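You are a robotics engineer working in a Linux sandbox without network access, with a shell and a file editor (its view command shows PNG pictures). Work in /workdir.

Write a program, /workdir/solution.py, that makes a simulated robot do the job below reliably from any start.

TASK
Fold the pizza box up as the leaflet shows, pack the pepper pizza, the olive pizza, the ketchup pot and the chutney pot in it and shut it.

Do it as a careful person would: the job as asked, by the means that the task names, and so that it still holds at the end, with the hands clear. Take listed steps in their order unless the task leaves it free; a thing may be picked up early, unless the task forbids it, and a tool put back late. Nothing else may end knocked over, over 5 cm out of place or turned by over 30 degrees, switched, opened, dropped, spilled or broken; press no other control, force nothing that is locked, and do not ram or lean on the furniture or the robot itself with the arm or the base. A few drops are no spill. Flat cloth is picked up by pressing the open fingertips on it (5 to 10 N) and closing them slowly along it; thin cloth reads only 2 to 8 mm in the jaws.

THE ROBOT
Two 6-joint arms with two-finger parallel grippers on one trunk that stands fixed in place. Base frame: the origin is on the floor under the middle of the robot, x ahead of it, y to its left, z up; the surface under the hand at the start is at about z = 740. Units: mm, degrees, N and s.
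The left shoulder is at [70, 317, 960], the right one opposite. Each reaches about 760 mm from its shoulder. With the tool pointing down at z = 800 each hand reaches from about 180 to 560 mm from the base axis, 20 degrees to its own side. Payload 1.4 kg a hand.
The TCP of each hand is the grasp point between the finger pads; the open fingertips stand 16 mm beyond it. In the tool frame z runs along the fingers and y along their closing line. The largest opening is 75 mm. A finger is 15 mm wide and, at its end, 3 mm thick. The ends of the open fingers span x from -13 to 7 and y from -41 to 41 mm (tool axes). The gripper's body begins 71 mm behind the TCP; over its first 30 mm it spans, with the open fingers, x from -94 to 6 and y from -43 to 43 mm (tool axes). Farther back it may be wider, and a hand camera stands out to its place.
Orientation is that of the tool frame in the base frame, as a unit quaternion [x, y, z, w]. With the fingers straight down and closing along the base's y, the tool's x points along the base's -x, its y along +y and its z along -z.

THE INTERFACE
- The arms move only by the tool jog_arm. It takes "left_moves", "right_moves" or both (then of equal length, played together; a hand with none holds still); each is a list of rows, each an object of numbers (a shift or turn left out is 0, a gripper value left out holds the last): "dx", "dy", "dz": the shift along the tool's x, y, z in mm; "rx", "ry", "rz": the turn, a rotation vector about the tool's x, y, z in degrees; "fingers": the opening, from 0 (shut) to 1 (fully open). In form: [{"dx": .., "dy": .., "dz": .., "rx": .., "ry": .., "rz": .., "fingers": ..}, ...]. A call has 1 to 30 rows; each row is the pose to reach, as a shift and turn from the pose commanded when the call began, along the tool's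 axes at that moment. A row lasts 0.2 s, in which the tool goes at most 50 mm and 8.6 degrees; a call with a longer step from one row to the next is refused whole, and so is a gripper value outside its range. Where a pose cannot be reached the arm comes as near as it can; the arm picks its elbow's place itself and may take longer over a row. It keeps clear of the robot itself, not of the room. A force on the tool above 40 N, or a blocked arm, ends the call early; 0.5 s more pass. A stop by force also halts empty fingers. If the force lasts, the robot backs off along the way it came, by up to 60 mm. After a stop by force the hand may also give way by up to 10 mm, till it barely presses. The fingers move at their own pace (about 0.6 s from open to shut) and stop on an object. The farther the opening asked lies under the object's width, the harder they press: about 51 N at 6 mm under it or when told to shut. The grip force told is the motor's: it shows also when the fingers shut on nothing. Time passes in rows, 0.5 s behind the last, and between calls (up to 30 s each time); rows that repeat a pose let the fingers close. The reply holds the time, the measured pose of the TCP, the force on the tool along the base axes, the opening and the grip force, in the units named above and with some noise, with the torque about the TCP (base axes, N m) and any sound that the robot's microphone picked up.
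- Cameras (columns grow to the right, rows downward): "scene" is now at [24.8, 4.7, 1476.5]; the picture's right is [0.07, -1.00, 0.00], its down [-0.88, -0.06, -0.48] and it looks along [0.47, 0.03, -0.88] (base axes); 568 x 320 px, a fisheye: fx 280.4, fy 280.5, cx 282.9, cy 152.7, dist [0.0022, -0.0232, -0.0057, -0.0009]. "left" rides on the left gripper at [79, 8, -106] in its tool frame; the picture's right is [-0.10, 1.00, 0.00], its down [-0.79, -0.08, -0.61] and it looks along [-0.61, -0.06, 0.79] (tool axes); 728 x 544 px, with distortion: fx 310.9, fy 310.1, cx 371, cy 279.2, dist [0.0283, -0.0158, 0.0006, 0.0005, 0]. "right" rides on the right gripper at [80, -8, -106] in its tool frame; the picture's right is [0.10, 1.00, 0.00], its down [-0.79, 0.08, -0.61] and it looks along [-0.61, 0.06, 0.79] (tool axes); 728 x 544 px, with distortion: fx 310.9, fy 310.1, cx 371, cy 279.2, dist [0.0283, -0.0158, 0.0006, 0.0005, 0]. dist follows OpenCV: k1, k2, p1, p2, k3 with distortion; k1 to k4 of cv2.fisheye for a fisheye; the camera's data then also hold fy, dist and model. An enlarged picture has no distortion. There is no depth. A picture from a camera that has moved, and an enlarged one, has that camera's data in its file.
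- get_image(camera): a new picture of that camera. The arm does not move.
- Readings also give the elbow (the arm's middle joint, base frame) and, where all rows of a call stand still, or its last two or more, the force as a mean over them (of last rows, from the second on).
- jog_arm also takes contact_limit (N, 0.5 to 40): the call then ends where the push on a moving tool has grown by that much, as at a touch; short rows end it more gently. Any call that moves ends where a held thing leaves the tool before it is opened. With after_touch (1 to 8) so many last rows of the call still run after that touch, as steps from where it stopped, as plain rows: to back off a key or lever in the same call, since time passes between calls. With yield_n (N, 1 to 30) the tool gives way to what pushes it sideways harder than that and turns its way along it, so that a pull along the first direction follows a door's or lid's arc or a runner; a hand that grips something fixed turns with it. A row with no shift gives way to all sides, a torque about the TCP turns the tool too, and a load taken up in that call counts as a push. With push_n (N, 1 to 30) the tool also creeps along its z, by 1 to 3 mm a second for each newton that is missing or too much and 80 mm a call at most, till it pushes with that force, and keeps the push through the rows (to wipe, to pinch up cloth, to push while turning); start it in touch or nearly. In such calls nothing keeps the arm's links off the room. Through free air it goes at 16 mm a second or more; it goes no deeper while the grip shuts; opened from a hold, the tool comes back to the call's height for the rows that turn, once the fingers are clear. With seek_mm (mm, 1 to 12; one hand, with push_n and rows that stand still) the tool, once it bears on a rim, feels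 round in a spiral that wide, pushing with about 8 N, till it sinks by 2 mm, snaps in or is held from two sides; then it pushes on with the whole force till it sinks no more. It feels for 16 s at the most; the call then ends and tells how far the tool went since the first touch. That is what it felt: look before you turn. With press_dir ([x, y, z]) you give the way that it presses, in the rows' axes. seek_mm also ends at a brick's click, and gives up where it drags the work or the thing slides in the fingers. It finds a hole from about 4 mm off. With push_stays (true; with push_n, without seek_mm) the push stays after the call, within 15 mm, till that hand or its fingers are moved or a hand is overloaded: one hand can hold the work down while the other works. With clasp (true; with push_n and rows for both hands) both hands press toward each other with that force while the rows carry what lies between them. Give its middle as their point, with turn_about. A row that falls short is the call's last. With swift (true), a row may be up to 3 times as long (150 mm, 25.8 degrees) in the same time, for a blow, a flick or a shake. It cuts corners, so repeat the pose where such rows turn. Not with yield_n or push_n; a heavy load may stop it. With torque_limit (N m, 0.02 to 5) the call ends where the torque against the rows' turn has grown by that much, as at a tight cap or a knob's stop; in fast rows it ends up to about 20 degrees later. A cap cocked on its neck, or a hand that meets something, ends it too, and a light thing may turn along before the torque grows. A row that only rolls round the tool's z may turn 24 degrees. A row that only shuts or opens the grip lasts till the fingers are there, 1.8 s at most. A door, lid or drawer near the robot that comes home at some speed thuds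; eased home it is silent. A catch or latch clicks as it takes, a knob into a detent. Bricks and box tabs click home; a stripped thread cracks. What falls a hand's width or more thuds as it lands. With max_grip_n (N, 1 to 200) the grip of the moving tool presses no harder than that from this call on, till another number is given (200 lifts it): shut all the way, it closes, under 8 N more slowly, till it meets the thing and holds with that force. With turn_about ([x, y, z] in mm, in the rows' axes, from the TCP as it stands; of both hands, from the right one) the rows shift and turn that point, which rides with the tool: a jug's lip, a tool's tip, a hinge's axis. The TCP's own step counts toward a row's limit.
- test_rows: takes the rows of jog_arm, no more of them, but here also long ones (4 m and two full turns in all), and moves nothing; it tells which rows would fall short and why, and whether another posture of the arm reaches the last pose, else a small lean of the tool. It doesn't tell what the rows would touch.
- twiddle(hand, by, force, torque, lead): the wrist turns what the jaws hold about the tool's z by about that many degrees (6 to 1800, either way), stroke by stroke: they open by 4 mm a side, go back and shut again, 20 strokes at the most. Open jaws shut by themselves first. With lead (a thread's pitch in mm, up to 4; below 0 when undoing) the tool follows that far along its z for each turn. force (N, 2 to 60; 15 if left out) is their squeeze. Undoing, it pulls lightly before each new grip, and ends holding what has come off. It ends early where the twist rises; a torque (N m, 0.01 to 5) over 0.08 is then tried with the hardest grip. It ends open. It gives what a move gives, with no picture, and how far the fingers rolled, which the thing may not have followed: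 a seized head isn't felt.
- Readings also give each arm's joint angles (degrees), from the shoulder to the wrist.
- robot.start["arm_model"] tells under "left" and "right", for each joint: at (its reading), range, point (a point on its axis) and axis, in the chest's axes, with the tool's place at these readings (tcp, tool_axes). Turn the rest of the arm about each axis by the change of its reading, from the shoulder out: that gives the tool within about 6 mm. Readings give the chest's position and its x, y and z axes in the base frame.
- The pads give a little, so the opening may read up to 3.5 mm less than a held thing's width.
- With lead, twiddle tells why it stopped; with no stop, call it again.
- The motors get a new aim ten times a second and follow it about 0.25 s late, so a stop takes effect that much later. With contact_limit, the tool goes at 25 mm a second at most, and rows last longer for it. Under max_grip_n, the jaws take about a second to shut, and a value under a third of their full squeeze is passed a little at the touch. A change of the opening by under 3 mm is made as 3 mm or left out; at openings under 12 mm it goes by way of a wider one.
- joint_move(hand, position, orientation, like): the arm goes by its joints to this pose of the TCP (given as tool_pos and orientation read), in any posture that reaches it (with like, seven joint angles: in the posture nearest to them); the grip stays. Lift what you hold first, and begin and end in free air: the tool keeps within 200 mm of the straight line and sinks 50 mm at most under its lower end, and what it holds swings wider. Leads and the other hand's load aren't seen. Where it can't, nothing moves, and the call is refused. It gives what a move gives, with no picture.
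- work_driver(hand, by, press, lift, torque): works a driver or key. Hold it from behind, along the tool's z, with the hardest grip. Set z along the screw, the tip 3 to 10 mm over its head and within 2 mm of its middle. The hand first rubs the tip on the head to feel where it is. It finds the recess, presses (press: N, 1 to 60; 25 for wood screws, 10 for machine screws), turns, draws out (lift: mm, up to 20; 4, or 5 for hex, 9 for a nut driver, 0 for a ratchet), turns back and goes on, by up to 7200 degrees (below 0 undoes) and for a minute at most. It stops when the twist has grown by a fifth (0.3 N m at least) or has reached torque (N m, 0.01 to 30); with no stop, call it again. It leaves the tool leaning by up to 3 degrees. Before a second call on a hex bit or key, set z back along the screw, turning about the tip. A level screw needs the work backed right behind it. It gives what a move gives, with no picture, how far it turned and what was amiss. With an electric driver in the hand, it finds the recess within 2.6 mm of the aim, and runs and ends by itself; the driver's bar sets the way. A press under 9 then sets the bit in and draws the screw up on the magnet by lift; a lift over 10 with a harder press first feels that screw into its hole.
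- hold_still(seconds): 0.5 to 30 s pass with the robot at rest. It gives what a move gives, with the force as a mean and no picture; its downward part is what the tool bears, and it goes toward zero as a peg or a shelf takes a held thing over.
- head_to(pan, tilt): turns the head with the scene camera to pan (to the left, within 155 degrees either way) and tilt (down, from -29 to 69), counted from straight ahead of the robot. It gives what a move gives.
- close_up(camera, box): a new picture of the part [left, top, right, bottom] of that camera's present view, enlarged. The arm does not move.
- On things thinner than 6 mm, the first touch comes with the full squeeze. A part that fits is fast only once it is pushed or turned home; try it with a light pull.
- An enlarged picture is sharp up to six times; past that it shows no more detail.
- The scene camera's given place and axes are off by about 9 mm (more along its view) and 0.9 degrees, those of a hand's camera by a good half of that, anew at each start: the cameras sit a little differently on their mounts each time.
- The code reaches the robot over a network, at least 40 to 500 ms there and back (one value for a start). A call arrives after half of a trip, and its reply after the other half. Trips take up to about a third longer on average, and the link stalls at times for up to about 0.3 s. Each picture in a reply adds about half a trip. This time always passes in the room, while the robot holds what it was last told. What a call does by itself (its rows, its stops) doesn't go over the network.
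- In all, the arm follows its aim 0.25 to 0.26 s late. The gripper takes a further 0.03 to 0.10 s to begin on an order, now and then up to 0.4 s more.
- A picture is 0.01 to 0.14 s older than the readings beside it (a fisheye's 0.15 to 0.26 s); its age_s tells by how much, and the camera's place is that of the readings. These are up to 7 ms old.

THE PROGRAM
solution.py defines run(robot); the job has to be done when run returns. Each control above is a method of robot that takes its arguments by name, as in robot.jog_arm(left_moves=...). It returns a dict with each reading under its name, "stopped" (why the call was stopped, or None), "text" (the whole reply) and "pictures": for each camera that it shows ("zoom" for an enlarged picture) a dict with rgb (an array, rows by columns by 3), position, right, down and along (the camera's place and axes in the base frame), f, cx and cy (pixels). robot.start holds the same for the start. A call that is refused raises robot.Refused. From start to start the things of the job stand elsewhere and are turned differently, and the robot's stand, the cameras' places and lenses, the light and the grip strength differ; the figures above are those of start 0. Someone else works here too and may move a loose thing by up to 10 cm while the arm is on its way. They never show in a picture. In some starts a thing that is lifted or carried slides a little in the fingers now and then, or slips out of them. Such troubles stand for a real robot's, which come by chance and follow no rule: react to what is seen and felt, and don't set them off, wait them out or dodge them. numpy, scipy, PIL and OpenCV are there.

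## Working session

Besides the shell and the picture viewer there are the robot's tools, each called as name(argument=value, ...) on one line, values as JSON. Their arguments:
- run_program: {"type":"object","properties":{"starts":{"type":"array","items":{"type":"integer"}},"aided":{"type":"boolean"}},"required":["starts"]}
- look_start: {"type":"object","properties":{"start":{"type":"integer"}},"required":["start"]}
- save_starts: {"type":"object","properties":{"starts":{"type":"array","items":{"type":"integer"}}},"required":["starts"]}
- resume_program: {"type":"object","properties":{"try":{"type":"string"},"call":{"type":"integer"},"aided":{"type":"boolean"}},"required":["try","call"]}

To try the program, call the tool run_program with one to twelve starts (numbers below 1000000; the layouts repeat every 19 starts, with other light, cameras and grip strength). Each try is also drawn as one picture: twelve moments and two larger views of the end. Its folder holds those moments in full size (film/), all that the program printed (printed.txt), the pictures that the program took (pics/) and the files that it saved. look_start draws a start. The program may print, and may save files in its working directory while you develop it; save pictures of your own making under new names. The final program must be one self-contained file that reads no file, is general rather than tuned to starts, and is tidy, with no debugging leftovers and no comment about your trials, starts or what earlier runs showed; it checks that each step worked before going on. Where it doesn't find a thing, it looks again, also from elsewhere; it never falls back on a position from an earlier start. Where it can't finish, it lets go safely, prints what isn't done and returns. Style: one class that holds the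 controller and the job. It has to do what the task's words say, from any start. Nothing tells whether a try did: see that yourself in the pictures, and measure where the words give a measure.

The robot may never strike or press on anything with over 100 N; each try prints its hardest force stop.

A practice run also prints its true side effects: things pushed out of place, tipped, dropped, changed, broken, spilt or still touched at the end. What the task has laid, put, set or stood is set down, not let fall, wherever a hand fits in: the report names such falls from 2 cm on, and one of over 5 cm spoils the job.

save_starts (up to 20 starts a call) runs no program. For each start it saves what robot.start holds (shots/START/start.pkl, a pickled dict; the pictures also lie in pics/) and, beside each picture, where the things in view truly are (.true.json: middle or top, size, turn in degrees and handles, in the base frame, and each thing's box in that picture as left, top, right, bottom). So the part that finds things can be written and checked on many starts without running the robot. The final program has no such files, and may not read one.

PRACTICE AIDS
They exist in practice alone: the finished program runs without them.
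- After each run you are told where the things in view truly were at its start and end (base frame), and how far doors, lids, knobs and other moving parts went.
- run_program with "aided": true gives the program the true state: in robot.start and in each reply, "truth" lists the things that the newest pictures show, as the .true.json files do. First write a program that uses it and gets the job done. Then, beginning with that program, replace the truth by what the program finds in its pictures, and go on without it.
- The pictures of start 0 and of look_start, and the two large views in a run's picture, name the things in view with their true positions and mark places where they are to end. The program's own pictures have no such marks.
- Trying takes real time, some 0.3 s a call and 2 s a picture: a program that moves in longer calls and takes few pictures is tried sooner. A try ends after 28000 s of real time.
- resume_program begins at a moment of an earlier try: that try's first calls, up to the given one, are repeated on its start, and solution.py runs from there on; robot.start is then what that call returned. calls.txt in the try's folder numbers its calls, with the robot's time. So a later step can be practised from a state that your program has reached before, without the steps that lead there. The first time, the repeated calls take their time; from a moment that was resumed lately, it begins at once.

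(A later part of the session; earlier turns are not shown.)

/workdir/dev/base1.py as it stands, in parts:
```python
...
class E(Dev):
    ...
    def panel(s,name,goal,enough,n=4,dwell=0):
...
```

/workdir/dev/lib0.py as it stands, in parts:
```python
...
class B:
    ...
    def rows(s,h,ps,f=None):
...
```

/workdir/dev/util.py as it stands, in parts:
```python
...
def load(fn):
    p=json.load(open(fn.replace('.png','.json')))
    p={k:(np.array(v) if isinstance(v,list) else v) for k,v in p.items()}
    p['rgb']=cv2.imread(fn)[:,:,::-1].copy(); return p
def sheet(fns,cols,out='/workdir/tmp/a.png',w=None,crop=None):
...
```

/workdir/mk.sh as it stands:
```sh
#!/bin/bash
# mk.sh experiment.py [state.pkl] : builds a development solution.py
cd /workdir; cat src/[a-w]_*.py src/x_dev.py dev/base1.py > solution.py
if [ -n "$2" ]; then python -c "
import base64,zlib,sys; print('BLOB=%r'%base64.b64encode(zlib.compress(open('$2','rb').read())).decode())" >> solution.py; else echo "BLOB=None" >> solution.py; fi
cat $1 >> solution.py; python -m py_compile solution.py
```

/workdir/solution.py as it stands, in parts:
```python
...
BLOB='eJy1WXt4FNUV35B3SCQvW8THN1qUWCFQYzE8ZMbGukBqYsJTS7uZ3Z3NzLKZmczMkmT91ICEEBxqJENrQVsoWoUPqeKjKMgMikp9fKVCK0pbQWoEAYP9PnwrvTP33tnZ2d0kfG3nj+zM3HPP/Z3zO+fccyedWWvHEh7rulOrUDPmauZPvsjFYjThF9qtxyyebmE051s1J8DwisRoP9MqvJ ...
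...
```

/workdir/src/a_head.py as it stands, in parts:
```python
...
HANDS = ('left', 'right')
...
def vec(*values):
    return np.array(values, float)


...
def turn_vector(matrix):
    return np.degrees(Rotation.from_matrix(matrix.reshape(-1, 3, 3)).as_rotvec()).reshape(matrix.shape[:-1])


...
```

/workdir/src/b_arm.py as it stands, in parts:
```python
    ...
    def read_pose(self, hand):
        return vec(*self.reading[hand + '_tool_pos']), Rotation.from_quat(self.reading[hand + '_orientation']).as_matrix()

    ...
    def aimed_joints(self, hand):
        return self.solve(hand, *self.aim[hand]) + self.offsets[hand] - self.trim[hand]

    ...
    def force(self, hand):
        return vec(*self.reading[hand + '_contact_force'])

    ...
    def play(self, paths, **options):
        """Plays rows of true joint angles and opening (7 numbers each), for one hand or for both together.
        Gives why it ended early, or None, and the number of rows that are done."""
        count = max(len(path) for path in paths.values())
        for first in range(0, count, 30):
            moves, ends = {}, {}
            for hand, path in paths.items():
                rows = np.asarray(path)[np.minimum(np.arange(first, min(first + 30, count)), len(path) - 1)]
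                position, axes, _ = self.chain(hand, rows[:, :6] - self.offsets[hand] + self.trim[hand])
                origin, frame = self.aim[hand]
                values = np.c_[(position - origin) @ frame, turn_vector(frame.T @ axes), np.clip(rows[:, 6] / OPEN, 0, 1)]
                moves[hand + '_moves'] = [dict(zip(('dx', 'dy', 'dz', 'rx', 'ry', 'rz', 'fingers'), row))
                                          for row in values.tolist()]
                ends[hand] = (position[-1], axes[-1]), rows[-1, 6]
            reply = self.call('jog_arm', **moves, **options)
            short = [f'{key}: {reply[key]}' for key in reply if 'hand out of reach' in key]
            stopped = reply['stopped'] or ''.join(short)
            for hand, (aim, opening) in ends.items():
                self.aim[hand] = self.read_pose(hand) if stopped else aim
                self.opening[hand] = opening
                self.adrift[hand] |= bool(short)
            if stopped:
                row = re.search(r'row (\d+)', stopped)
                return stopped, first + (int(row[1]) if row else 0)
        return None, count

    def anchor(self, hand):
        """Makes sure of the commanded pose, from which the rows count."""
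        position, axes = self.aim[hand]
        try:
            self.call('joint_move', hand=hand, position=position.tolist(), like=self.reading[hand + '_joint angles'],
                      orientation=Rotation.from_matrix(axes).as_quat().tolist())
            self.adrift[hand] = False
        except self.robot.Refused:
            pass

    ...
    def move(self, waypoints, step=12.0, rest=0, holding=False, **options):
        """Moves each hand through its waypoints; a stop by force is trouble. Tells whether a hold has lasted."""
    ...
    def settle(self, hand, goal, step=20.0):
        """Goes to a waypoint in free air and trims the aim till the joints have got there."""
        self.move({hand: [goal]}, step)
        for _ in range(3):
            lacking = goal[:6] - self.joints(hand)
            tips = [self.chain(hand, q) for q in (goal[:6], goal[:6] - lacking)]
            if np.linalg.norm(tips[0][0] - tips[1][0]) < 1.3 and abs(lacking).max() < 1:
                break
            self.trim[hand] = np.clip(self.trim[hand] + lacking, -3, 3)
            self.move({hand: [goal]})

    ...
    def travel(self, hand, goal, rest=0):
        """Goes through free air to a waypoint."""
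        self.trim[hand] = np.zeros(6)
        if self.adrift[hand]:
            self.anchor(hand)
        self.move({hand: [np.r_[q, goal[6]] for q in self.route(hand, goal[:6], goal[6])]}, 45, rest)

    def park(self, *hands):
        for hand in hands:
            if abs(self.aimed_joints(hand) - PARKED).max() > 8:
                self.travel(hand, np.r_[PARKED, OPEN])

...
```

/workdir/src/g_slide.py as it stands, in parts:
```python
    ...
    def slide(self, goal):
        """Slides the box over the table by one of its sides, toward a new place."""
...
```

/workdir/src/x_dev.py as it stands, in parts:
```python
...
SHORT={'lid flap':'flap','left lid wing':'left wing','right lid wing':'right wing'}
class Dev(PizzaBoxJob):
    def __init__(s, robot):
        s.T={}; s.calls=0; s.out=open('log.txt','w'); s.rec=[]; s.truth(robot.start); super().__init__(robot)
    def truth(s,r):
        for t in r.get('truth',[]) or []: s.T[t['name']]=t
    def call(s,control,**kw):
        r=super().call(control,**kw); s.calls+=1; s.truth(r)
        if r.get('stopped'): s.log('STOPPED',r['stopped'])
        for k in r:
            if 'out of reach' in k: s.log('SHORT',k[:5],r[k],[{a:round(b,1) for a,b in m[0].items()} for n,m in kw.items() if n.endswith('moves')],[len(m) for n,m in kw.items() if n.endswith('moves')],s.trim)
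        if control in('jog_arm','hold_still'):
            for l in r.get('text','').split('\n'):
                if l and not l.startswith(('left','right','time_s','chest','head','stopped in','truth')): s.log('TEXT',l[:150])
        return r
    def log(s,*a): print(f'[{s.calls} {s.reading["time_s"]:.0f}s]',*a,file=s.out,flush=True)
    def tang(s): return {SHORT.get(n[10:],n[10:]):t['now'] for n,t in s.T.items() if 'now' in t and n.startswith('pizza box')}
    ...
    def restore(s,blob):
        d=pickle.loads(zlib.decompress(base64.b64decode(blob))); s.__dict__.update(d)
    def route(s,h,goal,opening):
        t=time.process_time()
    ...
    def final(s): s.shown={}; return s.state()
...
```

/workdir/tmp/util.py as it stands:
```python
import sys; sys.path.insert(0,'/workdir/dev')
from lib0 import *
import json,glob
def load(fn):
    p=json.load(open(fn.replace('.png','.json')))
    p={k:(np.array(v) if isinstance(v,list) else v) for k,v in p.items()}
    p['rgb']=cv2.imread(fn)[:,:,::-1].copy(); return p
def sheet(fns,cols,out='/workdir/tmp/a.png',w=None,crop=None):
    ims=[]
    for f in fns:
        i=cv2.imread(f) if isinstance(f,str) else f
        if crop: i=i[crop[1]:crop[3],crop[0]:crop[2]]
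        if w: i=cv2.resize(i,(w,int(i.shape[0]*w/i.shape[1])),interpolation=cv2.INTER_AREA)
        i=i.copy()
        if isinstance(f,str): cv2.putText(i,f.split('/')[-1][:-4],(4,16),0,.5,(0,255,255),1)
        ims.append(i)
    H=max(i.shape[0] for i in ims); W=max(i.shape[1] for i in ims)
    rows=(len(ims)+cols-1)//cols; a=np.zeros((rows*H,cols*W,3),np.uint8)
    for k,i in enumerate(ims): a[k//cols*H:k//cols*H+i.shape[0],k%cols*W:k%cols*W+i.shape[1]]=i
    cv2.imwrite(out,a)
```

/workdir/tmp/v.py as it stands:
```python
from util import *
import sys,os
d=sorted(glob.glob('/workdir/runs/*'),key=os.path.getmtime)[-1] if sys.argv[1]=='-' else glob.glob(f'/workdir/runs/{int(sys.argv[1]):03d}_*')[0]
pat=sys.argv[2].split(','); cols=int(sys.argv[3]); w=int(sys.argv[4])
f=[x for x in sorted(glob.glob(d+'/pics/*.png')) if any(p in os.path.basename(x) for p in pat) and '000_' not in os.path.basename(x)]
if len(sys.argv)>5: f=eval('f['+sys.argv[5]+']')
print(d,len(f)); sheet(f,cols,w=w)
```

View /workdir/start0/pics/000_scene.png

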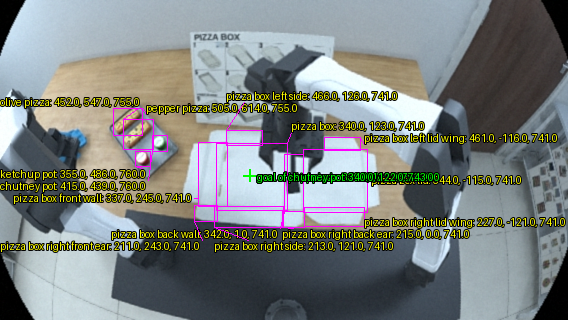

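```bash
cd /workdir && tmp/l 34 | head -70; sed -n 385,440p runs/034_start8/calls.txt | cut -c1-200
```

```text
376 wall l [21.2 -91.8 44.4] F [-7.4 -9 -3.6] w 75.1 g 0.3 LS=84 RFE=99 FW=88 WT=72 LFE=99 IW=7 box[303 -80 123]
377 tilted l [22.9 -97.7 42.8] F [5.1 1 -0.5] w 75.1 g 0.0 RFE=91 FW=83 LFE=91
380 STOPPED stopped in row 23 (left hand): the held thing left the tool
381 down l [20.3 -88 21.8] F [-2.7 -3.8 2.3] w 28.1 g 3.4 LS=90 RS=90 FW=90 WT=99 IW=51 box[301 -80 123] B[20.6 -60 24.3]
383 pinch l [20 -88.9 20] F [8 1 5.5] w 18.1 g 44.7 FW=89 WT=86 IW=79 box[301 -80 124]
385 pinch l [17.4 -90.1 18.7] F [7 2.9 2.2] w 8.4 g 57.9 RS=88 WT=69 IW=111 box[301 -80 123]
386 TEXT heard: click, click
386 eased l [18.1 -93.1 18] F [3.2 3.3 2.6] w 9.5 g 7.4 WT=80 IW=100
387 rest l [12.8 -112 85.2] F [-2.9 -0.4 -3.1] w 39.7 g 0.0 IW=98
390 SAVED front call 390
390 placements 184 ((2.07085957470902), ([302., -140., 138])) cpu 0.7
402 slid r [-106 -15 40] F [3.1 1.7 9] w 2.4 g 25.6 box[304 -140 137]
404 slid to [302 -140 138] [304 -140 137]
404 plan 0.38 right {'flip': 1, 'lean': 0, 'most': 145, 'askew': 0} x [-0.3 1 -0] z [0.1 0 -1] hold (([55., -55., 3]), ([-0.2, 0.2, -0.9])) cpu 0.9
410 hold l [60.7 -54.8 2.5] F [0.4 0.8 26.3] w 0.0 g 45.0
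416 grip r [-117.3 120.2 31] F [6.1 0.2 2.3] w 2.7 g 23.8 box[306 -140 138]
417 ear 33 r [-89.5 116.9 30.6] F [3 -0.2 6.5] w 2.4 g 23.6 LBE=31
418 ear 89 r [-71.8 88.5 30.8] F [1.7 1.7 2.9] w 2.7 g 23.4 LBE=88
419 ear 145 r [-85 58.3 30.7] F [-3.7 -1.4 0.1] w 2.7 g 24.4 LBE=145
423 rest r [-75.7 81 84] F [0.5 -0.9 -4.5] w 29.7 g 0.0 LBE=87
426 SAVED left_back_ear call 426
426 placements 173 ((3.164578864775468), ([426., -80., 108])) cpu 1.2
438 slid r [-101.3 -12.9 48.2] F [-1.4 3.5 0.4] w 2.4 g 24.0 box[426 -84 107] tilt1
440 slid to [426 -80 108] [426 -83 107]
440 plan 0.93 left {'flip': -1, 'lean': -24, 'most': 145, 'askew': 24} x [0.2 -0.9 -0.4] z [-0.2 0.4 -0.9] hold (([-55., 0., 3]), ([0., 0., -1])) cpu 1.4
450 hold r [-44.8 -25.9 0.9] F [0.2 -1.3 18.1] w 0.0 g 27.4 box[426 -83 107]
456 grip l [88.4 132.4 34.2] F [-0.4 -3.5 2.7] w 2.4 g 25.0 RBE=18 box[426 -82 107]
457 ear 56 l [69.8 117.7 34.6] F [-3.6 -3.4 7] w 2.4 g 24.8 RBE=56
458 ear 101 l [64.4 89.2 34.1] F [-0.8 -0.6 6.7] w 2.4 g 24.4 RBE=99 RS=90
459 ear 145 l [78.7 65.7 33.6] F [6.1 6.1 4.1] w 2.4 g 25.4 RBE=143
463 rest l [54.9 89.6 86.8] F [-0.5 -0.5 -4.4] w 30.5 g 0.1 RBE=85
466 SAVED right_back_ear call 466

385 749.7 s jog_arm
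386 752.5 s jog_arm
387 755.1 s jog_arm
388 757.2 s jog_arm
389 757.3 s get_image
390 757.5 s close_up
391 763.1 s jog_arm
392 766.7 s jog_arm
393 767.8 s jog_arm
394 768.9 s jog_arm
395 769.7 s jog_arm
396 770.5 s jog_arm
397 774.3 s jog_arm
398 778.2 s jog_arm
399 779.0 s jog_arm
400 779.8 s jog_arm
401 780.7 s jog_arm
402 781.7 s jog_arm
403 783.7 s jog_arm
404 783.8 s get_image
405 788.2 s jog_arm
406 793.5 s jog_arm
407 794.7 s jog_arm
408 795.6 s jog_arm
409 796.9 s jog_arm
410 798.8 s jog_arm
411 803.5 s jog_arm
412 804.3 s jog_arm
413 805.1 s jog_arm
414 806.0 s jog_arm
415 806.8 s jog_arm
416 811.7 s jog_arm
417 813.9 s jog_arm
418 816.1 s jog_arm
419 818.4 s jog_arm
420 818.5 s get_image
421 818.7 s close_up
422 827.4 s hold_still
423 831.6 s jog_arm
424 833.6 s jog_arm
425 833.8 s get_image
426 833.9 s close_up
427 840.6 s jog_arm
428 843.6 s jog_arm
429 844.6 s jog_arm
430 845.7 s jog_arm
431 846.5 s jog_arm
432 847.3 s jog_arm
433 851.0 s jog_arm
434 854.8 s jog_arm
435 855.6 s jog_arm
436 856.5 s jog_arm
437 857.3 s jog_arm
438 858.1 s jog_arm
439 860.1 s jog_arm
440 860.3 s get_image
```

```bash
cd /workdir && python - <<'E'
import re
s=open('src/x_dev.py').read()
a=s.index("        for k in r:\n            if 'out of reach'"); b=s.index("        return r\n    def log")
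s=s[:a]+"""        for k in r:
            if k not in KNOWN and k.replace('left_','').replace('right_','') not in KNOWN and control not in('get_image','close_up'): s.log('KEY',control,k,str(r[k])[:150])
"""+s[b:]
s=s.replace("class Dev(","KNOWN={'time_s','tool_pos','orientation','contact_force','wrist_torque','grip_width','gripper_force','joint angles','elbow','chest position','chest axes','head pan, tilt','stopped','text','pictures','truth'}\nclass Dev(")
open('src/x_dev.py','w').write(s)
E
cat > dev/g8.py <<'E'
class F(E):
    def play(s,paths,**o):
        r=super().play(paths,**o)
        for h in paths:
            s.log('play',h,len(paths[h]),'err',s.read_pose(h)[0]-s.aim[h][0],turn_vector(s.read_pose(h)[1]@s.aim[h][1].T),'q',np.array(s.reading[h+'_joint angles']),'F',s.force(h))
        return r
def run(robot):
    s=F(robot); s.restore(BLOB)
    for h in HANDS: s.log(h,s.read_pose(h)[0]-s.aim[h][0])
    s.park('left')
    s.box=s.box.copy()
    s.slide(vec(426,-80,108))
    s.log(s.reading['text'])
    s.anchor('right'); s.log(s.read_pose('right')[0]-s.aim['right'][0]); s.log(s.reading['text'])
    s.move({'right':[np.r_[s.aimed_joints('right'),30]]}); 
E
./mk.sh dev/g8.py runs/034_start8/state_left_back_ear.pkl
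```

```text
(no output)
```

resume_program(try="034_start8", call=426, aided=true)

```text
start 8: the program ran to its end; ended at 861 s after 15 calls; force stops 0; side effects: none; picture: runs/036_start8/film.png
truly, at the start (base frame, mm): pizza box middle [340.0, -9.0, 741.0], turned 137.0 degrees; pepper pizza middle [720.0, -13.0, 755.0], turned 178.0 degrees; pizza box inside top [338.0, -10.0, 743.0], turned 137.0 degrees; olive pizza middle [719.0, 73.0, 755.0], turned -178.0 degrees; ketchup pot middle [757.0, 181.0, 760.0], turned -180.0 degrees; chutney pot middle [681.0, 181.0, 760.0], turned -180.0 degrees; pizza box back wall middle [256.0, -98.0, 741.0], turned to -0.0 degrees (shut 90.0, open 0.0); pizza box left back ear middle [349.0, -184.0, 741.0], turned to 0.0 degrees (shut 90.0, open 0.0); pizza box left side middle [432.0, -96.0, 741.0], turned to 0.0 degrees (shut 90.0, open 0.0); pizza box lid middle [177.0, -183.0, 741.0], turned to 0.0 degrees (shut 90.0, open 0.0); pizza box left lid wing middle [259.0, -265.0, 741.0], turned to 0.0 degrees (shut 90.0, open 0.0); pizza box right front ear middle [331.0, 167.0, 741.0], turned to -0.0 degrees (shut 90.0, open 0.0); pizza box right back ear middle [164.0, -11.0, 741.0], turned to 0.0 degrees (shut 90.0, open 0.0); pizza box right side middle [247.0, 77.0, 741.0], turned to 0.0 degrees (shut 90.0, open 0.0); pizza box right lid wing middle [89.0, -106.0, 741.0], turned to 0.0 degrees (shut 90.0, open 0.0); box leaflet middle [530.0, -304.0, 873.0], turned -144.0 degrees
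truly, at the end (base frame, mm): pizza box middle [425.0, -83.0, 742.0], turned 107.0 degrees; pepper pizza middle [720.0, -13.0, 755.0], turned 178.0 degrees; pizza box inside top [423.0, -84.0, 743.0], turned 107.0 degrees; olive pizza middle [719.0, 73.0, 755.0], turned -178.0 degrees; ketchup pot middle [757.0, 181.0, 760.0], turned -180.0 degrees; chutney pot middle [681.0, 181.0, 760.0], turned -180.0 degrees; pizza box left side middle [454.0, -180.0, 767.0], turned to 91.5 degrees (shut 90.0, open 0.0); pizza box left back ear middle [355.0, -181.0, 766.0], turned to 86.6 degrees (shut 90.0, open 0.0); box leaflet middle [530.0, -304.0, 873.0], turned -144.0 degrees; pizza box wall top middle [514.0, -56.0, 792.0], turned to 80.8 degrees (shut 90.0, open 0.0); pizza box inner wall middle [510.0, -57.0, 768.0], turned to 98.3 degrees (shut 90.0, open 0.0); pizza box front wall middle [517.0, -55.0, 767.0], turned to 89.5 degrees (shut 90.0, open 0.0); pizza box back wall middle [308.0, -119.0, 742.0], turned to 0.0 degrees (shut 90.0, open 0.0); pizza box right side middle [395.0, 14.0, 767.0], turned to 88.7 degrees (shut 90.0, open 0.0); pizza box right front ear middle [493.0, 14.0, 767.0], turned to 89.6 degrees (shut 90.0, open 0.0); pizza box right back ear middle [278.0, -18.0, 766.0], turned to -6.4 degrees (shut 90.0, open 0.0)
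truly, parts that move: pizza box back wall turns from 90 (shut) to 0 (open) degrees: -0 at the start, -0.9 to -0 on the way, 0 at the end; pizza box left back ear turns from 90 (shut) to 0 (open) degrees: 0 at the start, 0 to 86.7 on the way, 86.6 at the end; pizza box left side turns from 90 (shut) to 0 (open) degrees: 0 at the start, 0 to 91.5 on the way, 91.5 at the end; pizza box lid turns from 90 (shut) to 0 (open) degrees: 0 at the start, 0 to 0 on the way, -0 at the end; pizza box left lid wing turns from 90 (shut) to 0 (open) degrees: 0 at the start, 0 to 0 on the way, 0 at the end; pizza box right front ear turns from 90 (shut) to 0 (open) degrees: -0 at the start, -0 to 89.6 on the way, 89.6 at the end; pizza box right back ear turns from 90 (shut) to 0 (open) degrees: 0 at the start, -6.4 to 0 on the way, -6.4 at the end; pizza box right side turns from 90 (shut) to 0 (open) degrees: 0 at the start, 0 to 88.7 on the way, 88.7 at the end
```

```bash
cd /workdir && cut -c1-220 runs/036_start8/log.txt
```

```text
[426 834s] left [ 1.4 -1.8 -2.5]
[426 834s] right [18.7  8.1  1.8]
[427 839s] KEY jog_arm left joints allow a turn about the tool's z of [130.0, -120.0]
[427 839s] play left 23 err [ 3.5  3.3 -0.3] [ 0.2 -0.1 -1.1] q [-74.   -0.8   0.   96.1  82.3  88.5   2.1] F [ 0.2  1.5 -0.6]
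[428 842s] KEY jog_arm right joints allow a turn about the tool's z of [150.0, -90.0]
[428 842s] play right 12 err [18.1  9.9 19.1] [ 3.3 -8.5 -1.9] q [ 19.   22.6   0.  104.   45.5  89.2 -24.8] F [-5.7 -2.2 -0.9]
[429 843s] KEY jog_arm right joints allow a turn about the tool's z of [150.0, -90.0]
[429 843s] play right 2 err [17.4  9.2 20.9] [ 2.8 -7.3 -0.7] q [ 19.   25.8   0.  105.3  42.4  89.2 -25.9] F [ 0.  -0.3  2.7]
[430 844s] KEY jog_arm right joints allow a turn about the tool's z of [150.0, -90.0]
[430 844s] play right 2 err [22.7 11.9 17.7] [ 3.2 -8.8 -1.1] q [ 18.8  28.6   0.  104.1  43.7  89.4 -26.7] F [-6.4 -2.  -0.2]
[431 845s] KEY jog_arm right joints allow a turn about the tool's z of [150.0, -90.0]
[431 845s] play right 1 err [22.3 11.3 18.1] [ 3.  -8.3 -1. ] q [ 18.7  28.9   0.  103.3  44.2  89.4 -27. ] F [-6.1 -0.9 -0.1]
[432 846s] KEY jog_arm right joints allow a turn about the tool's z of [150.0, -90.0]
[432 846s] play right 1 err [22.7 10.3 18. ] [ 2.9 -8.2 -0.8] q [ 18.6  28.9   0.  103.8  44.3  89.4 -27.2] F [2.7 1.8 1.2]
[432 846s] UNSETTLED right [ -7.8 -12.4   9.8] q [ 20.1  28.5 104.5  42.2  91.2 -28.1] lack [ 0.1  1.9  0.1  2.3 -0.1  0.3] trim [-0.3  3.  -1.5  3.   0.3 -1.3] F [2.7 1.8 1.2]
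[433 850s] KEY jog_arm left_mean force [0.31, 2.04, -0.86]
[433 850s] KEY jog_arm right_mean force [-1.28, -0.39, 0.43]
[433 850s] KEY jog_arm right joints allow a turn about the tool's z of [150.0, -90.0]
[433 850s] play right 8 err [23.2 12.9 17.7] [ 2.8 -7.7 -0.6] q [ 18.9  33.    0.  105.4  39.2  89.3 -27.3] F [-5.6 -2.1  0. ]
[434 854s] KEY jog_arm right joints allow a turn about the tool's z of [120.0, -120.0]
[434 854s] play right 16 err [28.7 10.5 30.1] [ 2.7 -8.8  0.7] q [16.4 49.5  0.  72.9 54.8 89.6 -1. ] F [-8.2 -2.3  0.2]
[435 854s] KEY jog_arm right joints allow a turn about the tool's z of [120.0, -120.0]
[435 854s] play right 1 err [27.5 10.6 31. ] [ 2.6 -8.4  0.4] q [16.4 49.7  0.  72.8 55.  89.6 -0.7] F [-10.4  -2.6  -0.5]
[436 855s] KEY jog_arm right joints allow a turn about the tool's z of [120.0, -120.0]
[436 855s] play right 1 err [29.2 10.1 30.7] [ 2.7 -8.7  0.6] q [16.4 49.7  0.  73.7 55.  89.6  0.5] F [-1.2 -0.6  2.1]
[437 856s] KEY jog_arm right joints allow a turn about the tool's z of [120.0, -120.0]
[437 856s] play right 1 err [28.   9.8 30.3] [ 2.6 -8.5  0.5] q [16.5 49.6  0.  74.  55.  89.6  0.8] F [0.9 0.3 0.9]
[438 857s] KEY jog_arm right joints allow a turn about the tool's z of [120.0, -120.0]
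[438 857s] play right 1 err [27.7  9.7 30.3] [ 2.5 -8.5  0.1] q [16.4 49.7  0.  73.7 55.1 89.6  1.1] F [-10.1  -3.1   1.4]
[438 857s] UNSETTLED right [ -0.1 -11.3  15.9] q [17.9 49.1 74.7 52.7 91.3  0.3] lack [ 0.   2.4 -0.1  1.1 -0.  -0.4] trim [-0.2  3.  -0.6  3.   0.   0.3] F [-10.1  -3.1   1.4]
[438 857s] slid r tip [-101.   -12.3   47.8] F [ 0.2 10.6  1.4] lag [ 1.1 -0.  -0.4] w 2.4 g 24.3  box[424. -83. 107.] tilt1
[439 859s] KEY jog_arm right joints allow a turn about the tool's z of [120.0, -120.0]
[439 859s] play right 6 err [21.7  7.5 25.1] [ 2.5 -8.5 -0. ] q [16.3 45.3  0.  70.1 63.2 89.5  1.1] F [ 1.   0.6 -4.3]
[439 859s] time_s: 858.9
left_tool_pos: [128.5, 519.9, 1020.6]
left_orientation: [-0.619, 0.785, 0.0, 0.023]
left_contact_force: [-0.5, 1.1, -0.4]
left_wrist_torque: [0.07, -0.08, -0.02]
left_grip_width: 75.1
left_gripper_force: 0.1
left_joint angles: [-74.2, -0.9, 0.0, 96.0, 82.8, 88.5, 2.4]
left_elbow: [64.0, 315.1, 1224.1]
right_tool_pos: [459.6, -180.6, 853.6]
right_orientation: [-0.132, 0.991, 0.006, 0.013]
right_contact_force: [1.0, 0.6, -4.3]
right_wrist_torque: [-0.01, -0.09, 0.06]
right_grip_width: 30.2
right_gripper_force: 0.1
right_joint angles: [16.3, 45.3, 0.0, 70.1, 63.2, 89.5, 1.1]
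right_elbow: [258.9, -242.1, 1145.9]
right joints allow a turn about the tool's z of: [120.0, -120.0]
chest position: [-0.3, 0.0, 959.9]
chest axes: [[1.0, 0.0, 0.0], [0.0, 1.0, 0.0], [0.0, 0.0, 1.0]]
head pan, tilt: [-10.0, 62.0]
[440 860s] [3.  0.6 1.3]
[440 860s] time_s: 859.8
left_tool_pos: [128.4, 519.9, 1020.6]
left_orientation: [-0.619, 0.785, 0.0, 0.023]
left_contact_force: [0.1, 0.5, 0.1]
left_wrist_torque: [0.0, -0.05, -0.05]
left_grip_width: 75.1
left_gripper_force: 0.0
left_joint angles: [-74.2, -0.9, 0.0, 96.0, 82.8, 88.5, 2.4]
left_elbow: [64.0, 315.1, 1224.1]
right_tool_pos: [440.9, -187.5, 829.8]
right_orientation: [-0.131, 0.99, -0.006, -0.055]
right_contact_force: [-7.3, -2.0, 0.6]
right_wrist_torque: [-0.01, -0.06, 0.0]
right_grip_width: 30.2
right_gripper_force: 0.0
right_joint angles: [16.2, 50.5, 0.0, 68.1, 67.7, 89.7, 1.1]
right_elbow: [275.0, -238.0, 1127.9]
chest position: [-0.3, 0.0, 959.9]
chest axes: [[1.0, 0.0, 0.0], [0.0, 1.0, 0.0], [0.0, 0.0, 1.0]]
head pan, tilt: [-10.0, 62.0]
[441 861s] KEY jog_arm left_mean force [0.06, 1.44, -0.39]
[441 861s] KEY jog_arm right_mean force [-4.5, -0.81, 0.8]
[441 861s] KEY jog_arm right joints allow a turn about the tool's z of [120.0, -120.0]
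[441 861s] play right 1 err [2.  0.3 1.1] [ 0.1 -0.7 -0.1] q [16.2 50.5  0.  68.2 67.9 89.7  1.1] F [-4.8 -0.8  1.6]
```

```bash
cd /workdir && python - <<'E'
s=open('src/b_arm.py').read()
s=s.replace("""                ends[hand] = (position[-1], axes[-1]), rows[-1, 6]
""","""                ends[hand] = (position[-1], axes[-1]), rows[-1, 6]
                self.adrift[hand] |= np.diff(np.r_[self.opening[hand], rows[:, 6]]).max() > 0.5
""")
s=s.replace('''        """Makes sure of the commanded pose, from which the rows count."""
        position, axes = self.aim[hand]
        try:
''','''        """Makes sure of the commanded pose, from which the rows count: letting go of a thing shifts it."""
        if not self.adrift[hand]:
            return
        position, axes = self.read_pose(hand)
        try:
''')
s=s.replace("""            self.adrift[hand] = False
        except""","""            self.adrift[hand], self.aim[hand] = False, (position, axes)
        except""")
s=s.replace("""        self.move({hand: [goal]}, step)
        for _ in range(3):
            lacking = goal""","""        self.anchor(hand)
        self.move({hand: [goal]}, step)
        for _ in range(3):
            lacking = goal""")
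s=s.replace("""        if self.adrift[hand]:
            self.anchor(hand)
        self.move({hand: [np.r_""","""        self.anchor(hand)
        self.move({hand: [np.r_""")
open('src/b_arm.py','w').write(s)
s=open('src/x_dev.py').read()
s=s.replace("KNOWN={","KNOWN={'mean force',").replace("if k not in KNOWN and","if 'joints allow' not in k and k not in KNOWN and")
s=s.replace("s.__dict__.update(d)\n","s.__dict__.update(d); s.adrift={h:True for h in HANDS}\n")
open('src/x_dev.py','w').write(s)
E
cat > dev/g9.py <<'E'
def run(robot):
    s=E(robot); s.restore(BLOB)
    try:
        s.panel('flap',172,92,n=6,dwell=10)
        s.panel('left wing',150,83,n=5,dwell=10); s.panel('right wing',150,83,n=5,dwell=10)
    except Trouble as e: print('TROUBLE',e)
    print(s.final())
E
./mk.sh dev/g9.py runs/035_start8/state_right_back_ear.pkl; tail -3 runs/035_start8/calls.txt; tail -3 runs/034_start8/calls.txt; grep SAVED runs/034_start8/log.txt
```

```text
464 909.2 s jog_arm
465 909.4 s get_image
466 909.5 s close_up
464 908.5 s jog_arm
465 908.7 s get_image
466 908.9 s close_up
[390 757s] SAVED front call 390
[426 834s] SAVED left_back_ear call 426
[466 908s] SAVED right_back_ear call 466
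```

resume_program(try="035_start8", call=466, aided=true)

```text
start 8: the program ran to its end; ended at 1322 s after 259 calls; force stops 0; side effects: none; picture: runs/037_start8/film.png
truly, at the start (base frame, mm): pizza box middle [340.0, -9.0, 741.0], turned 137.0 degrees; pepper pizza middle [720.0, -13.0, 755.0], turned 178.0 degrees; pizza box inside top [338.0, -10.0, 743.0], turned 137.0 degrees; olive pizza middle [719.0, 73.0, 755.0], turned -178.0 degrees; ketchup pot middle [757.0, 181.0, 760.0], turned -180.0 degrees; chutney pot middle [681.0, 181.0, 760.0], turned -180.0 degrees; pizza box back wall middle [256.0, -98.0, 741.0], turned to -0.0 degrees (shut 90.0, open 0.0); pizza box left back ear middle [349.0, -184.0, 741.0], turned to 0.0 degrees (shut 90.0, open 0.0); pizza box left side middle [432.0, -96.0, 741.0], turned to 0.0 degrees (shut 90.0, open 0.0); pizza box lid middle [177.0, -183.0, 741.0], turned to 0.0 degrees (shut 90.0, open 0.0); pizza box left lid wing middle [259.0, -265.0, 741.0], turned to 0.0 degrees (shut 90.0, open 0.0); pizza box right front ear middle [331.0, 167.0, 741.0], turned to -0.0 degrees (shut 90.0, open 0.0); pizza box right back ear middle [164.0, -11.0, 741.0], turned to 0.0 degrees (shut 90.0, open 0.0); pizza box right side middle [247.0, 77.0, 741.0], turned to 0.0 degrees (shut 90.0, open 0.0); pizza box right lid wing middle [89.0, -106.0, 741.0], turned to 0.0 degrees (shut 90.0, open 0.0); box leaflet middle [530.0, -304.0, 873.0], turned -144.0 degrees
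truly, at the end (base frame, mm): pizza box middle [460.0, 75.0, 742.0], turned 151.0 degrees; pepper pizza middle [720.0, -13.0, 755.0], turned 178.0 degrees; pizza box inside top [459.0, 74.0, 743.0], turned 151.0 degrees; olive pizza middle [719.0, 73.0, 755.0], turned -178.0 degrees; ketchup pot middle [757.0, 181.0, 760.0], turned -180.0 degrees; chutney pot middle [681.0, 181.0, 760.0], turned -180.0 degrees; pizza box right lid wing middle [258.0, -89.0, 761.0], turned to 91.8 degrees (shut 90.0, open 0.0); pizza box lid middle [344.0, -133.0, 741.0], turned to 0.0 degrees (shut 90.0, open 0.0); pizza box right back ear middle [350.0, 27.0, 766.0], turned to 84.7 degrees (shut 90.0, open 0.0); pizza box back wall middle [401.0, -31.0, 742.0], turned to -0.0 degrees (shut 90.0, open 0.0); pizza box lid flap middle [299.0, -215.0, 762.0], turned to 82.0 degrees (shut 90.0, open 0.0); pizza box left lid wing middle [429.0, -184.0, 761.0], turned to 85.5 degrees (shut 90.0, open 0.0); pizza box left back ear middle [478.0, -43.0, 766.0], turned to 85.8 degrees (shut 90.0, open 0.0); pizza box right side middle [372.0, 124.0, 767.0], turned to 91.5 degrees (shut 90.0, open 0.0); pizza box left side middle [548.0, 26.0, 767.0], turned to 91.4 degrees (shut 90.0, open 0.0); pizza box right front ear middle [443.0, 192.0, 766.0], turned to 89.6 degrees (shut 90.0, open 0.0)
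truly, parts that move: pizza box back wall turns from 90 (shut) to 0 (open) degrees: -0 at the start, -0.9 to 0.2 on the way, -0 at the end; pizza box left back ear turns from 90 (shut) to 0 (open) degrees: 0 at the start, 0 to 86.7 on the way, 85.8 at the end; pizza box left side turns from 90 (shut) to 0 (open) degrees: 0 at the start, 0 to 91.5 on the way, 91.4 at the end; pizza box lid turns from 90 (shut) to 0 (open) degrees: 0 at the start, 0 to 0.3 on the way, 0 at the end; pizza box left lid wing turns from 90 (shut) to 0 (open) degrees: 0 at the start, 0 to 151.2 on the way, 85.5 at the end; pizza box right front ear turns from 90 (shut) to 0 (open) degrees: -0 at the start, -0 to 89.6 on the way, 89.6 at the end; pizza box right back ear turns from 90 (shut) to 0 (open) degrees: 0 at the start, -6.4 to 144 on the way, 84.7 at the end; pizza box right side turns from 90 (shut) to 0 (open) degrees: 0 at the start, 0 to 91.5 on the way, 91.5 at the end
LBE=86 LS=91 LW=86 RFE=90 RBE=85 RS=92 RW=92 FW=90 WT=81 LFE=90 IW=98 F=82 box[460.  75. 151.]
```

```bash
cd /workdir && tmp/l 37 | grep -E "plan|slid|rest|dwell|STOP|TROUB|UNSET|SAVED|KEY" | cut -c1-170; python tmp/v.py 37 zoom 3 380
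```

```text
480 slid l [101.7 0.2 32.2] F [3.6 3.1 1.6] w 2.4 g 25.3 box[454 33 136] tilt1
482 slid to [456 37 137] [455 32 136]
482 plan 0.11 right {'flip': 1, 'lean': 15} x [1 0 0.3] z [0.3 0 -1] hold None cpu 0.5
500 rest r [-43.8 303.3 11.6] F [-3 -3.5 -4] w 74.8 g 0.1 box[453 30 136]
516 rest r [-41.9 306.9 10.2] F [-2.1 -4.4 -4.7] w 75.1 g 0.1 box[450 27 136]
532 rest r [-42.8 304.6 11.6] F [-3 -3.1 -3.9] w 75.1 g 0.0
547 rest r [-41.7 304 10.5] F [-0.7 -1.3 -3.2] w 75.1 g 0.1 box[448 26 136]
563 dwell r [-49 316.7 7] F [0.9 6.7 14.4] w 34.8 g 11.5
565 rest r [-45.9 301.6 11.3] F [-3 -3.6 -3.4] w 74.5 g 0.0 F=35 box[457 39 137]
583 dwell r [-44.4 303.7 4.3] F [-4.4 -5.9 18.8] w 14.3 g 0.2
585 rest r [-43.3 301.8 9.8] F [-2.6 -3.5 -3.5] w 75.1 g 0.1 F=82 box[458 41 137]
588 SAVED flap call 588
589 plan 0.0 right {'flip': 1, 'lean': 0} x [0 1 0] z [0 0 -1] hold None cpu 0.0
605 rest r [-70.2 248.5 7.9] F [-1.1 0.2 -4.5] w 74.8 g 0.1 box[459 40 137]
610 UNSETTLED right [1.4 3 -1.3] q [17.7 35.8 110.6 35.7 87.8 -30] lack [-0 -0.3 -0.1 -0.4 -0 0.6] trim [0.2 0 0.1 0.2 0.4 0.1] F [5 0.2 -2.2]
620 rest r [-68.4 255.3 8.9] F [0.2 -1.6 -3.6] w 75.1 g 0.1 LW=30 box[458 42 136]
635 dwell r [-64.7 254.2 1.6] F [-2.7 3.2 19.8] w 15.4 g 0.1 LW=147
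637 rest r [-61.5 252.3 8.9] F [0.6 -4.1 -4.4] w 75.1 g 0.2 LW=86 box[458 43 136]
640 SAVED left_wing call 640
655 slid l [100.2 -1.2 32.5] F [-5.9 0.5 4.4] w 2.4 g 25.0 box[461 72 150]
657 slid to [458 73 151] [461 72 150]
657 plan 0.0 right {'flip': -1, 'lean': 0} x [0 1 0] z [0 0 -1] hold None cpu 0.4
674 rest r [67.7 214.9 11.1] F [1.6 1 -0.3] w 75.1 g 0.0 box[461 73 150]
689 rest r [73.6 221.5 8.9] F [-1 -2.3 -4.3] w 74.8 g 0.1 RW=33 box[461 75 151]
704 dwell r [64.9 217.3 2.8] F [2.1 -3.8 22.7] w 17.3 g 0.0
706 rest r [64.8 216.6 10] F [-1.9 -2.4 -3.2] w 74.5 g 0.1 RW=82
720 dwell r [49.6 219.4 2] F [-1.1 -1.5 25.4] w 24.0 g 0.1
722 rest r [49.6 218.9 12.7] F [-1.3 -1.8 -3.4] w 75.1 g 0.1 RW=92
725 SAVED right_wing call 725
/workdir/runs/037_start8 4
```

View /workdir/tmp/a.png

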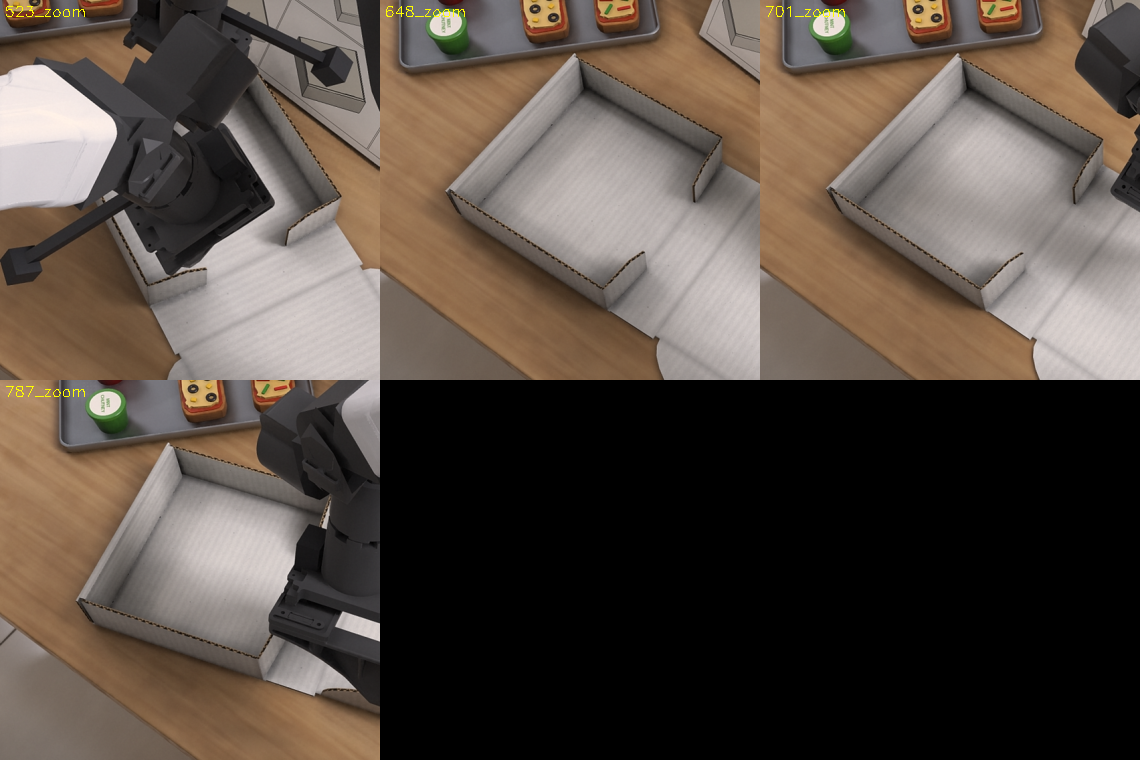

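```bash
cd /workdir && tmp/l 37 | awk '$1>=483 && $1<=565' | cut -c1-190 | sed -n '1,13p;44,70p'
```

```text
493 squeeze d27 h0 t-2 w69 r [-47 310.7 1.2] F [-2.4 -1.9 19.9] w 64.0 g 5.1 box[452 29 136] B[-46.1 374.7 -0]
494 to 12 t5 w64 r [-47.1 311 1.1] F [2.7 6.4 21.6] w 61.6 g 7.9 F=11 box[451 28 136] B[-47.9 372.2 7.9]
495 to 26 t13 w62 r [-47.7 310.9 2.3] F [2.2 3.8 19.5] w 56.2 g 0.1 F=0 B[-48.4 365.5 15.7]
496 to 41 t23 w60 r [-47.8 310.4 3.2] F [2.2 3.3 17.7] w 52.4 g 0.1 B[-47.3 358.5 24]
497 to 58 t33 w56 r [-48 309.5 4.1] F [2.8 3.6 14.7] w 48.6 g 0.0 B[-47.2 349.8 31.2]
498 to 70 t38 w53 r [-47.7 309.1 4.5] F [1.2 2.6 15.3] w 48.6 g 0.0 B[-46.4 346.7 35.2]
500 rest r [-43.8 303.3 11.6] F [-3 -3.5 -4] w 74.8 g 0.1 box[453 30 136]
509 squeeze d27 h0 t-2 w69 r [-44.6 310.8 0.9] F [-4.8 -0.1 22.7] w 63.7 g 4.7 box[450 27 136] B[-43.5 374.5 -0.2]
510 to 13 t5 w63 r [-45.1 310.7 1.5] F [0.4 4.7 24.5] w 61.3 g 9.8 F=10 B[-45.4 371.7 8.1]
511 to 26 t13 w62 r [-45.2 310.8 2.1] F [-0.4 1.1 20.6] w 55.6 g 0.0 F=0 B[-45.2 364.7 15.7]
512 to 41 t23 w59 r [-45.6 310.3 3.1] F [-0.3 1.9 19.3] w 51.8 g 0.0 B[-45 357.9 23.4]
513 to 58 t33 w55 r [-45.5 309.5 4.1] F [-1.3 0.9 18.2] w 48.1 g 0.0 box[449 27 136] B[-43.9 349.1 31.4]
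514 to 70 t38 w53 r [-45.4 309.1 4.3] F [-0.8 0.9 17.2] w 47.8 g 0.1 box[449 26 136] B[-43.6 346 34.7]
```

```bash
cd /workdir && cat > tmp/items.py <<'E'
import json,numpy as np,glob
np.set_printoptions(precision=0,suppress=True)
for st in range(19):
    T={}
    for f in glob.glob(f'/workdir/shots/{st}/pics/*.true.json'):
        for t in json.load(open(f))['things']: T[t['name']]=t
    o=[]
    for n in('pepper pizza','olive pizza','ketchup pot','chutney pot'):
        if n in T:
            c=np.array(T[n]['centre']); d=c[:2]-[60,300]; d2=c[:2]-[60,-300]
            o.append(f"{n[:3]} {c[0]:.0f},{c[1]:.0f} r{min(np.hypot(*d),np.hypot(*d2)):.0f}"+(f" a{(T[n]['yaw']-np.degrees(np.arctan2(d[1],d[0]))+90)%180-90:.0f}" if 'pizza' in n else ''))
        else: o.append(n[:3]+' -')
    print(st,' | '.join(o))
print({k:v for k,v in T['pepper pizza'].items()}); print(T.get('ketchup pot')); print(list(T))
E
python tmp/items.py
```

```text
0 pep 505,614 r545 a-75 | oli 452,547 r463 a-68 | ket 355,486 r349 | chu 415,439 r381
1 pep 398,214 r349 a82 | oli 478,184 r434 a88 | ket 566,111 r540 | chu 593,182 r546
2 pep 434,250 r377 a33 | oli 473,173 r432 a46 | ket 487,60 r490 | chu 555,94 r536
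3 pep 608,298 r548 a-3 | oli 608,212 r555 a10 | ket 569,105 r545 | chu 645,104 r617
4 pep 623,33 r623 a68 | oli 563,94 r544 a69 | ket 514,197 r466 | chu 460,144 r429
5 pep 697,324 r637 a-11 | oli 687,239 r630 a1 | ket 636,136 r599 | chu 712,127 r675
6 pep 463,51 r474 a19 | oli 480,136 r451 a12 | ket 538,235 r482 | chu 463,249 r406
7 pep 371,109 r365 a7 | oli 405,188 r363 a-3 | ket 482,272 r423 | chu 412,302 r352
8 pep 720,-13 r720 a23 | oli 719,73 r697 a21 | ket 757,181 r707 | chu 681,181 r632
9 pep 748,65 r727 a72 | oli 677,113 r645 a74 | ket 610,206 r558 | chu 567,144 r530
10 pep 404,98 r399 a-43 | oli 485,126 r459 a-47 | ket 599,125 r567 | chu 575,197 r525
11 pep 721,257 r662 a-58 | oli 647,214 r593 a-50 | ket 534,192 r486 | chu 573,126 r542
12 pep 713,-39 r703 a58 | oli 666,33 r662 a59 | ket 638,144 r599 | chu 575,102 r552
13 pep 541,117 r515 a-62 | oli 625,131 r590 a-62 | ket 738,112 r704 | chu 726,187 r676
14 pep 515,113 r492 a-89 | oli 434,141 r406 a-84 | ket 344,212 r297 | chu 320,140 r305
15 pep 650,54 r639 a34 | oli 630,137 r593 a31 | ket 642,251 r584 | chu 568,234 r512
16 pep 505,109 r484 a-21 | oli 563,173 r519 a-26 | ket 664,227 r608 | chu 608,278 r548
17 pep 511,205 r461 a12 | oli 514,119 r489 a26 | ket 479,10 r510 | chu 555,13 r572
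18 pep 542,107 r519 a-51 | oli 623,135 r587 a-53 | ket 738,135 r698 | chu 713,206 r660
{'name': 'pepper pizza', 'centre': [542.0, 107.0, 755.0], 'size': [114.0, 52.0, 22.0], 'yaw': 107.0, 'tilt': 0, 'foot_top_z': [744.0, 765.0], 'box': [25, 296, 116, 342]}
{'name': 'ketchup pot', 'centre': [738.0, 135.0, 760.0], 'size': [46.0, 46.0, 32.0], 'yaw': 109.0, 'tilt': 0, 'foot_top_z': [744.0, 776.0]}
['pizza box', 'pepper pizza', 'pizza box inside', 'olive pizza', 'ketchup pot', 'chutney pot', 'pizza box right side', 'pizza box back wall', 'pizza box right back ear', 'pizza box front wall', 'pizza box right front ear', 'pizza box left side', 'pizza box wall top', 'pizza box left back ear', 'pizza box inner wall', 'pizza box lid']
```

```bash
cd /workdir && ls runs/014_start8/pics runs/014_start3/pics | head -60; ls start0/pics shots/8/pics
```

```text
runs/014_start3/pics:
000_left.json
000_left.png
000_right.json
000_right.png
000_scene.json
000_scene.png
006_scene.json
006_scene.png
009_scene.json
009_scene.png
012_scene.json
012_scene.png
013_zoom.json
013_zoom.png
014_zoom.json
014_zoom.png
015_zoom.json
015_zoom.png
019_right.json
019_right.png
020_scene.json
020_scene.png
021_zoom.json
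021_zoom.png
026_right.json
026_right.png
031_right.json
031_right.png
036_right.json
036_right.png
041_right.json
041_right.png
048_left.json
048_left.png
049_zoom.json
049_zoom.png
055_left.json
055_left.png
060_left.json
060_left.png
065_left.json
065_left.png
070_left.json
070_left.png

runs/014_start8/pics:
000_left.json
000_left.png
000_right.json
000_right.png
000_scene.json
000_scene.png
006_scene.json
006_scene.png
009_scene.json
009_scene.png
012_scene.json
012_scene.png
013_zoom.json
shots/8/pics:
000_left.json
000_left.png
000_left.true.json
000_right.json
000_right.png
000_right.true.json
000_scene.json
000_scene.png
000_scene.true.json

start0/pics:
000_left.json
000_left.png
000_right.json
000_right.png
000_scene.json
000_scene.png
```

look_start(start=9)

```text
time_s: 0.0
left_tool_pos: [354.7, 174.1, 952.6]
left_orientation: [0.005, 1.0, -0.004, 0.002]
left_contact_force: [-1.1, 0.1, 0.2]
left_wrist_torque: [-0.02, 0.02, 0.02]
left_grip_width: 74.9
left_gripper_force: 0.0
left_joint angles: [20.3, 19.5, 0.0, 87.9, 72.3, 89.6, 19.7]
left_elbow: [160.9, 262.7, 1209.1]
right_tool_pos: [319.9, -95.7, 953.0]
right_orientation: [-0.005, 1.0, 0.005, 0.001]
right_contact_force: [-1.1, 0.0, -0.1]
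right_wrist_torque: [0.01, 0.0, -0.03]
right_grip_width: 74.9
right_gripper_force: 0.1
right_joint angles: [33.8, 20.6, 0.0, 86.3, 72.7, 89.6, 33.2]
right_elbow: [154.2, -237.0, 1206.9]
chest position: [-0.1, 0.1, 960.1]
chest axes: [[1.0, 0.0, 0.0], [0.0, 1.0, 0.0], [0.0, 0.0, 1.0]]
head pan, tilt: [11.0, 46.6]
pictures: runs/038_start9/pics/000_scene.png, runs/038_start9/pics/000_right.png, runs/038_start9/pics/000_left.png
```

```bash
cd /workdir && cat > tmp/t2.py <<'E'
from util import *
a=cv2.imread('/workdir/runs/038_start9/pics/000_scene.png'); b=cv2.imread('/workdir/shots/9/pics/000_left.png'); c=cv2.imread('/workdir/runs/014_start8/pics/009_scene.png');d=cv2.imread('/workdir/runs/014_start8/pics/012_scene.png')
sheet([cv2.resize(a,None,fx=1.3,fy=1.3),b,cv2.resize(c,None,fx=1.3,fy=1.3),cv2.resize(d,None,fx=1.3,fy=1.3)],2)
E
cd tmp && python t2.py; python -c "
import json; j=json.load(open('/workdir/shots/9/pics/000_scene.true.json')); print([k for k in j]); print({k:v for k,v in j.items() if k!='things'})"
```

```text
['time_s', 'things']
{'time_s': 0.0}
```

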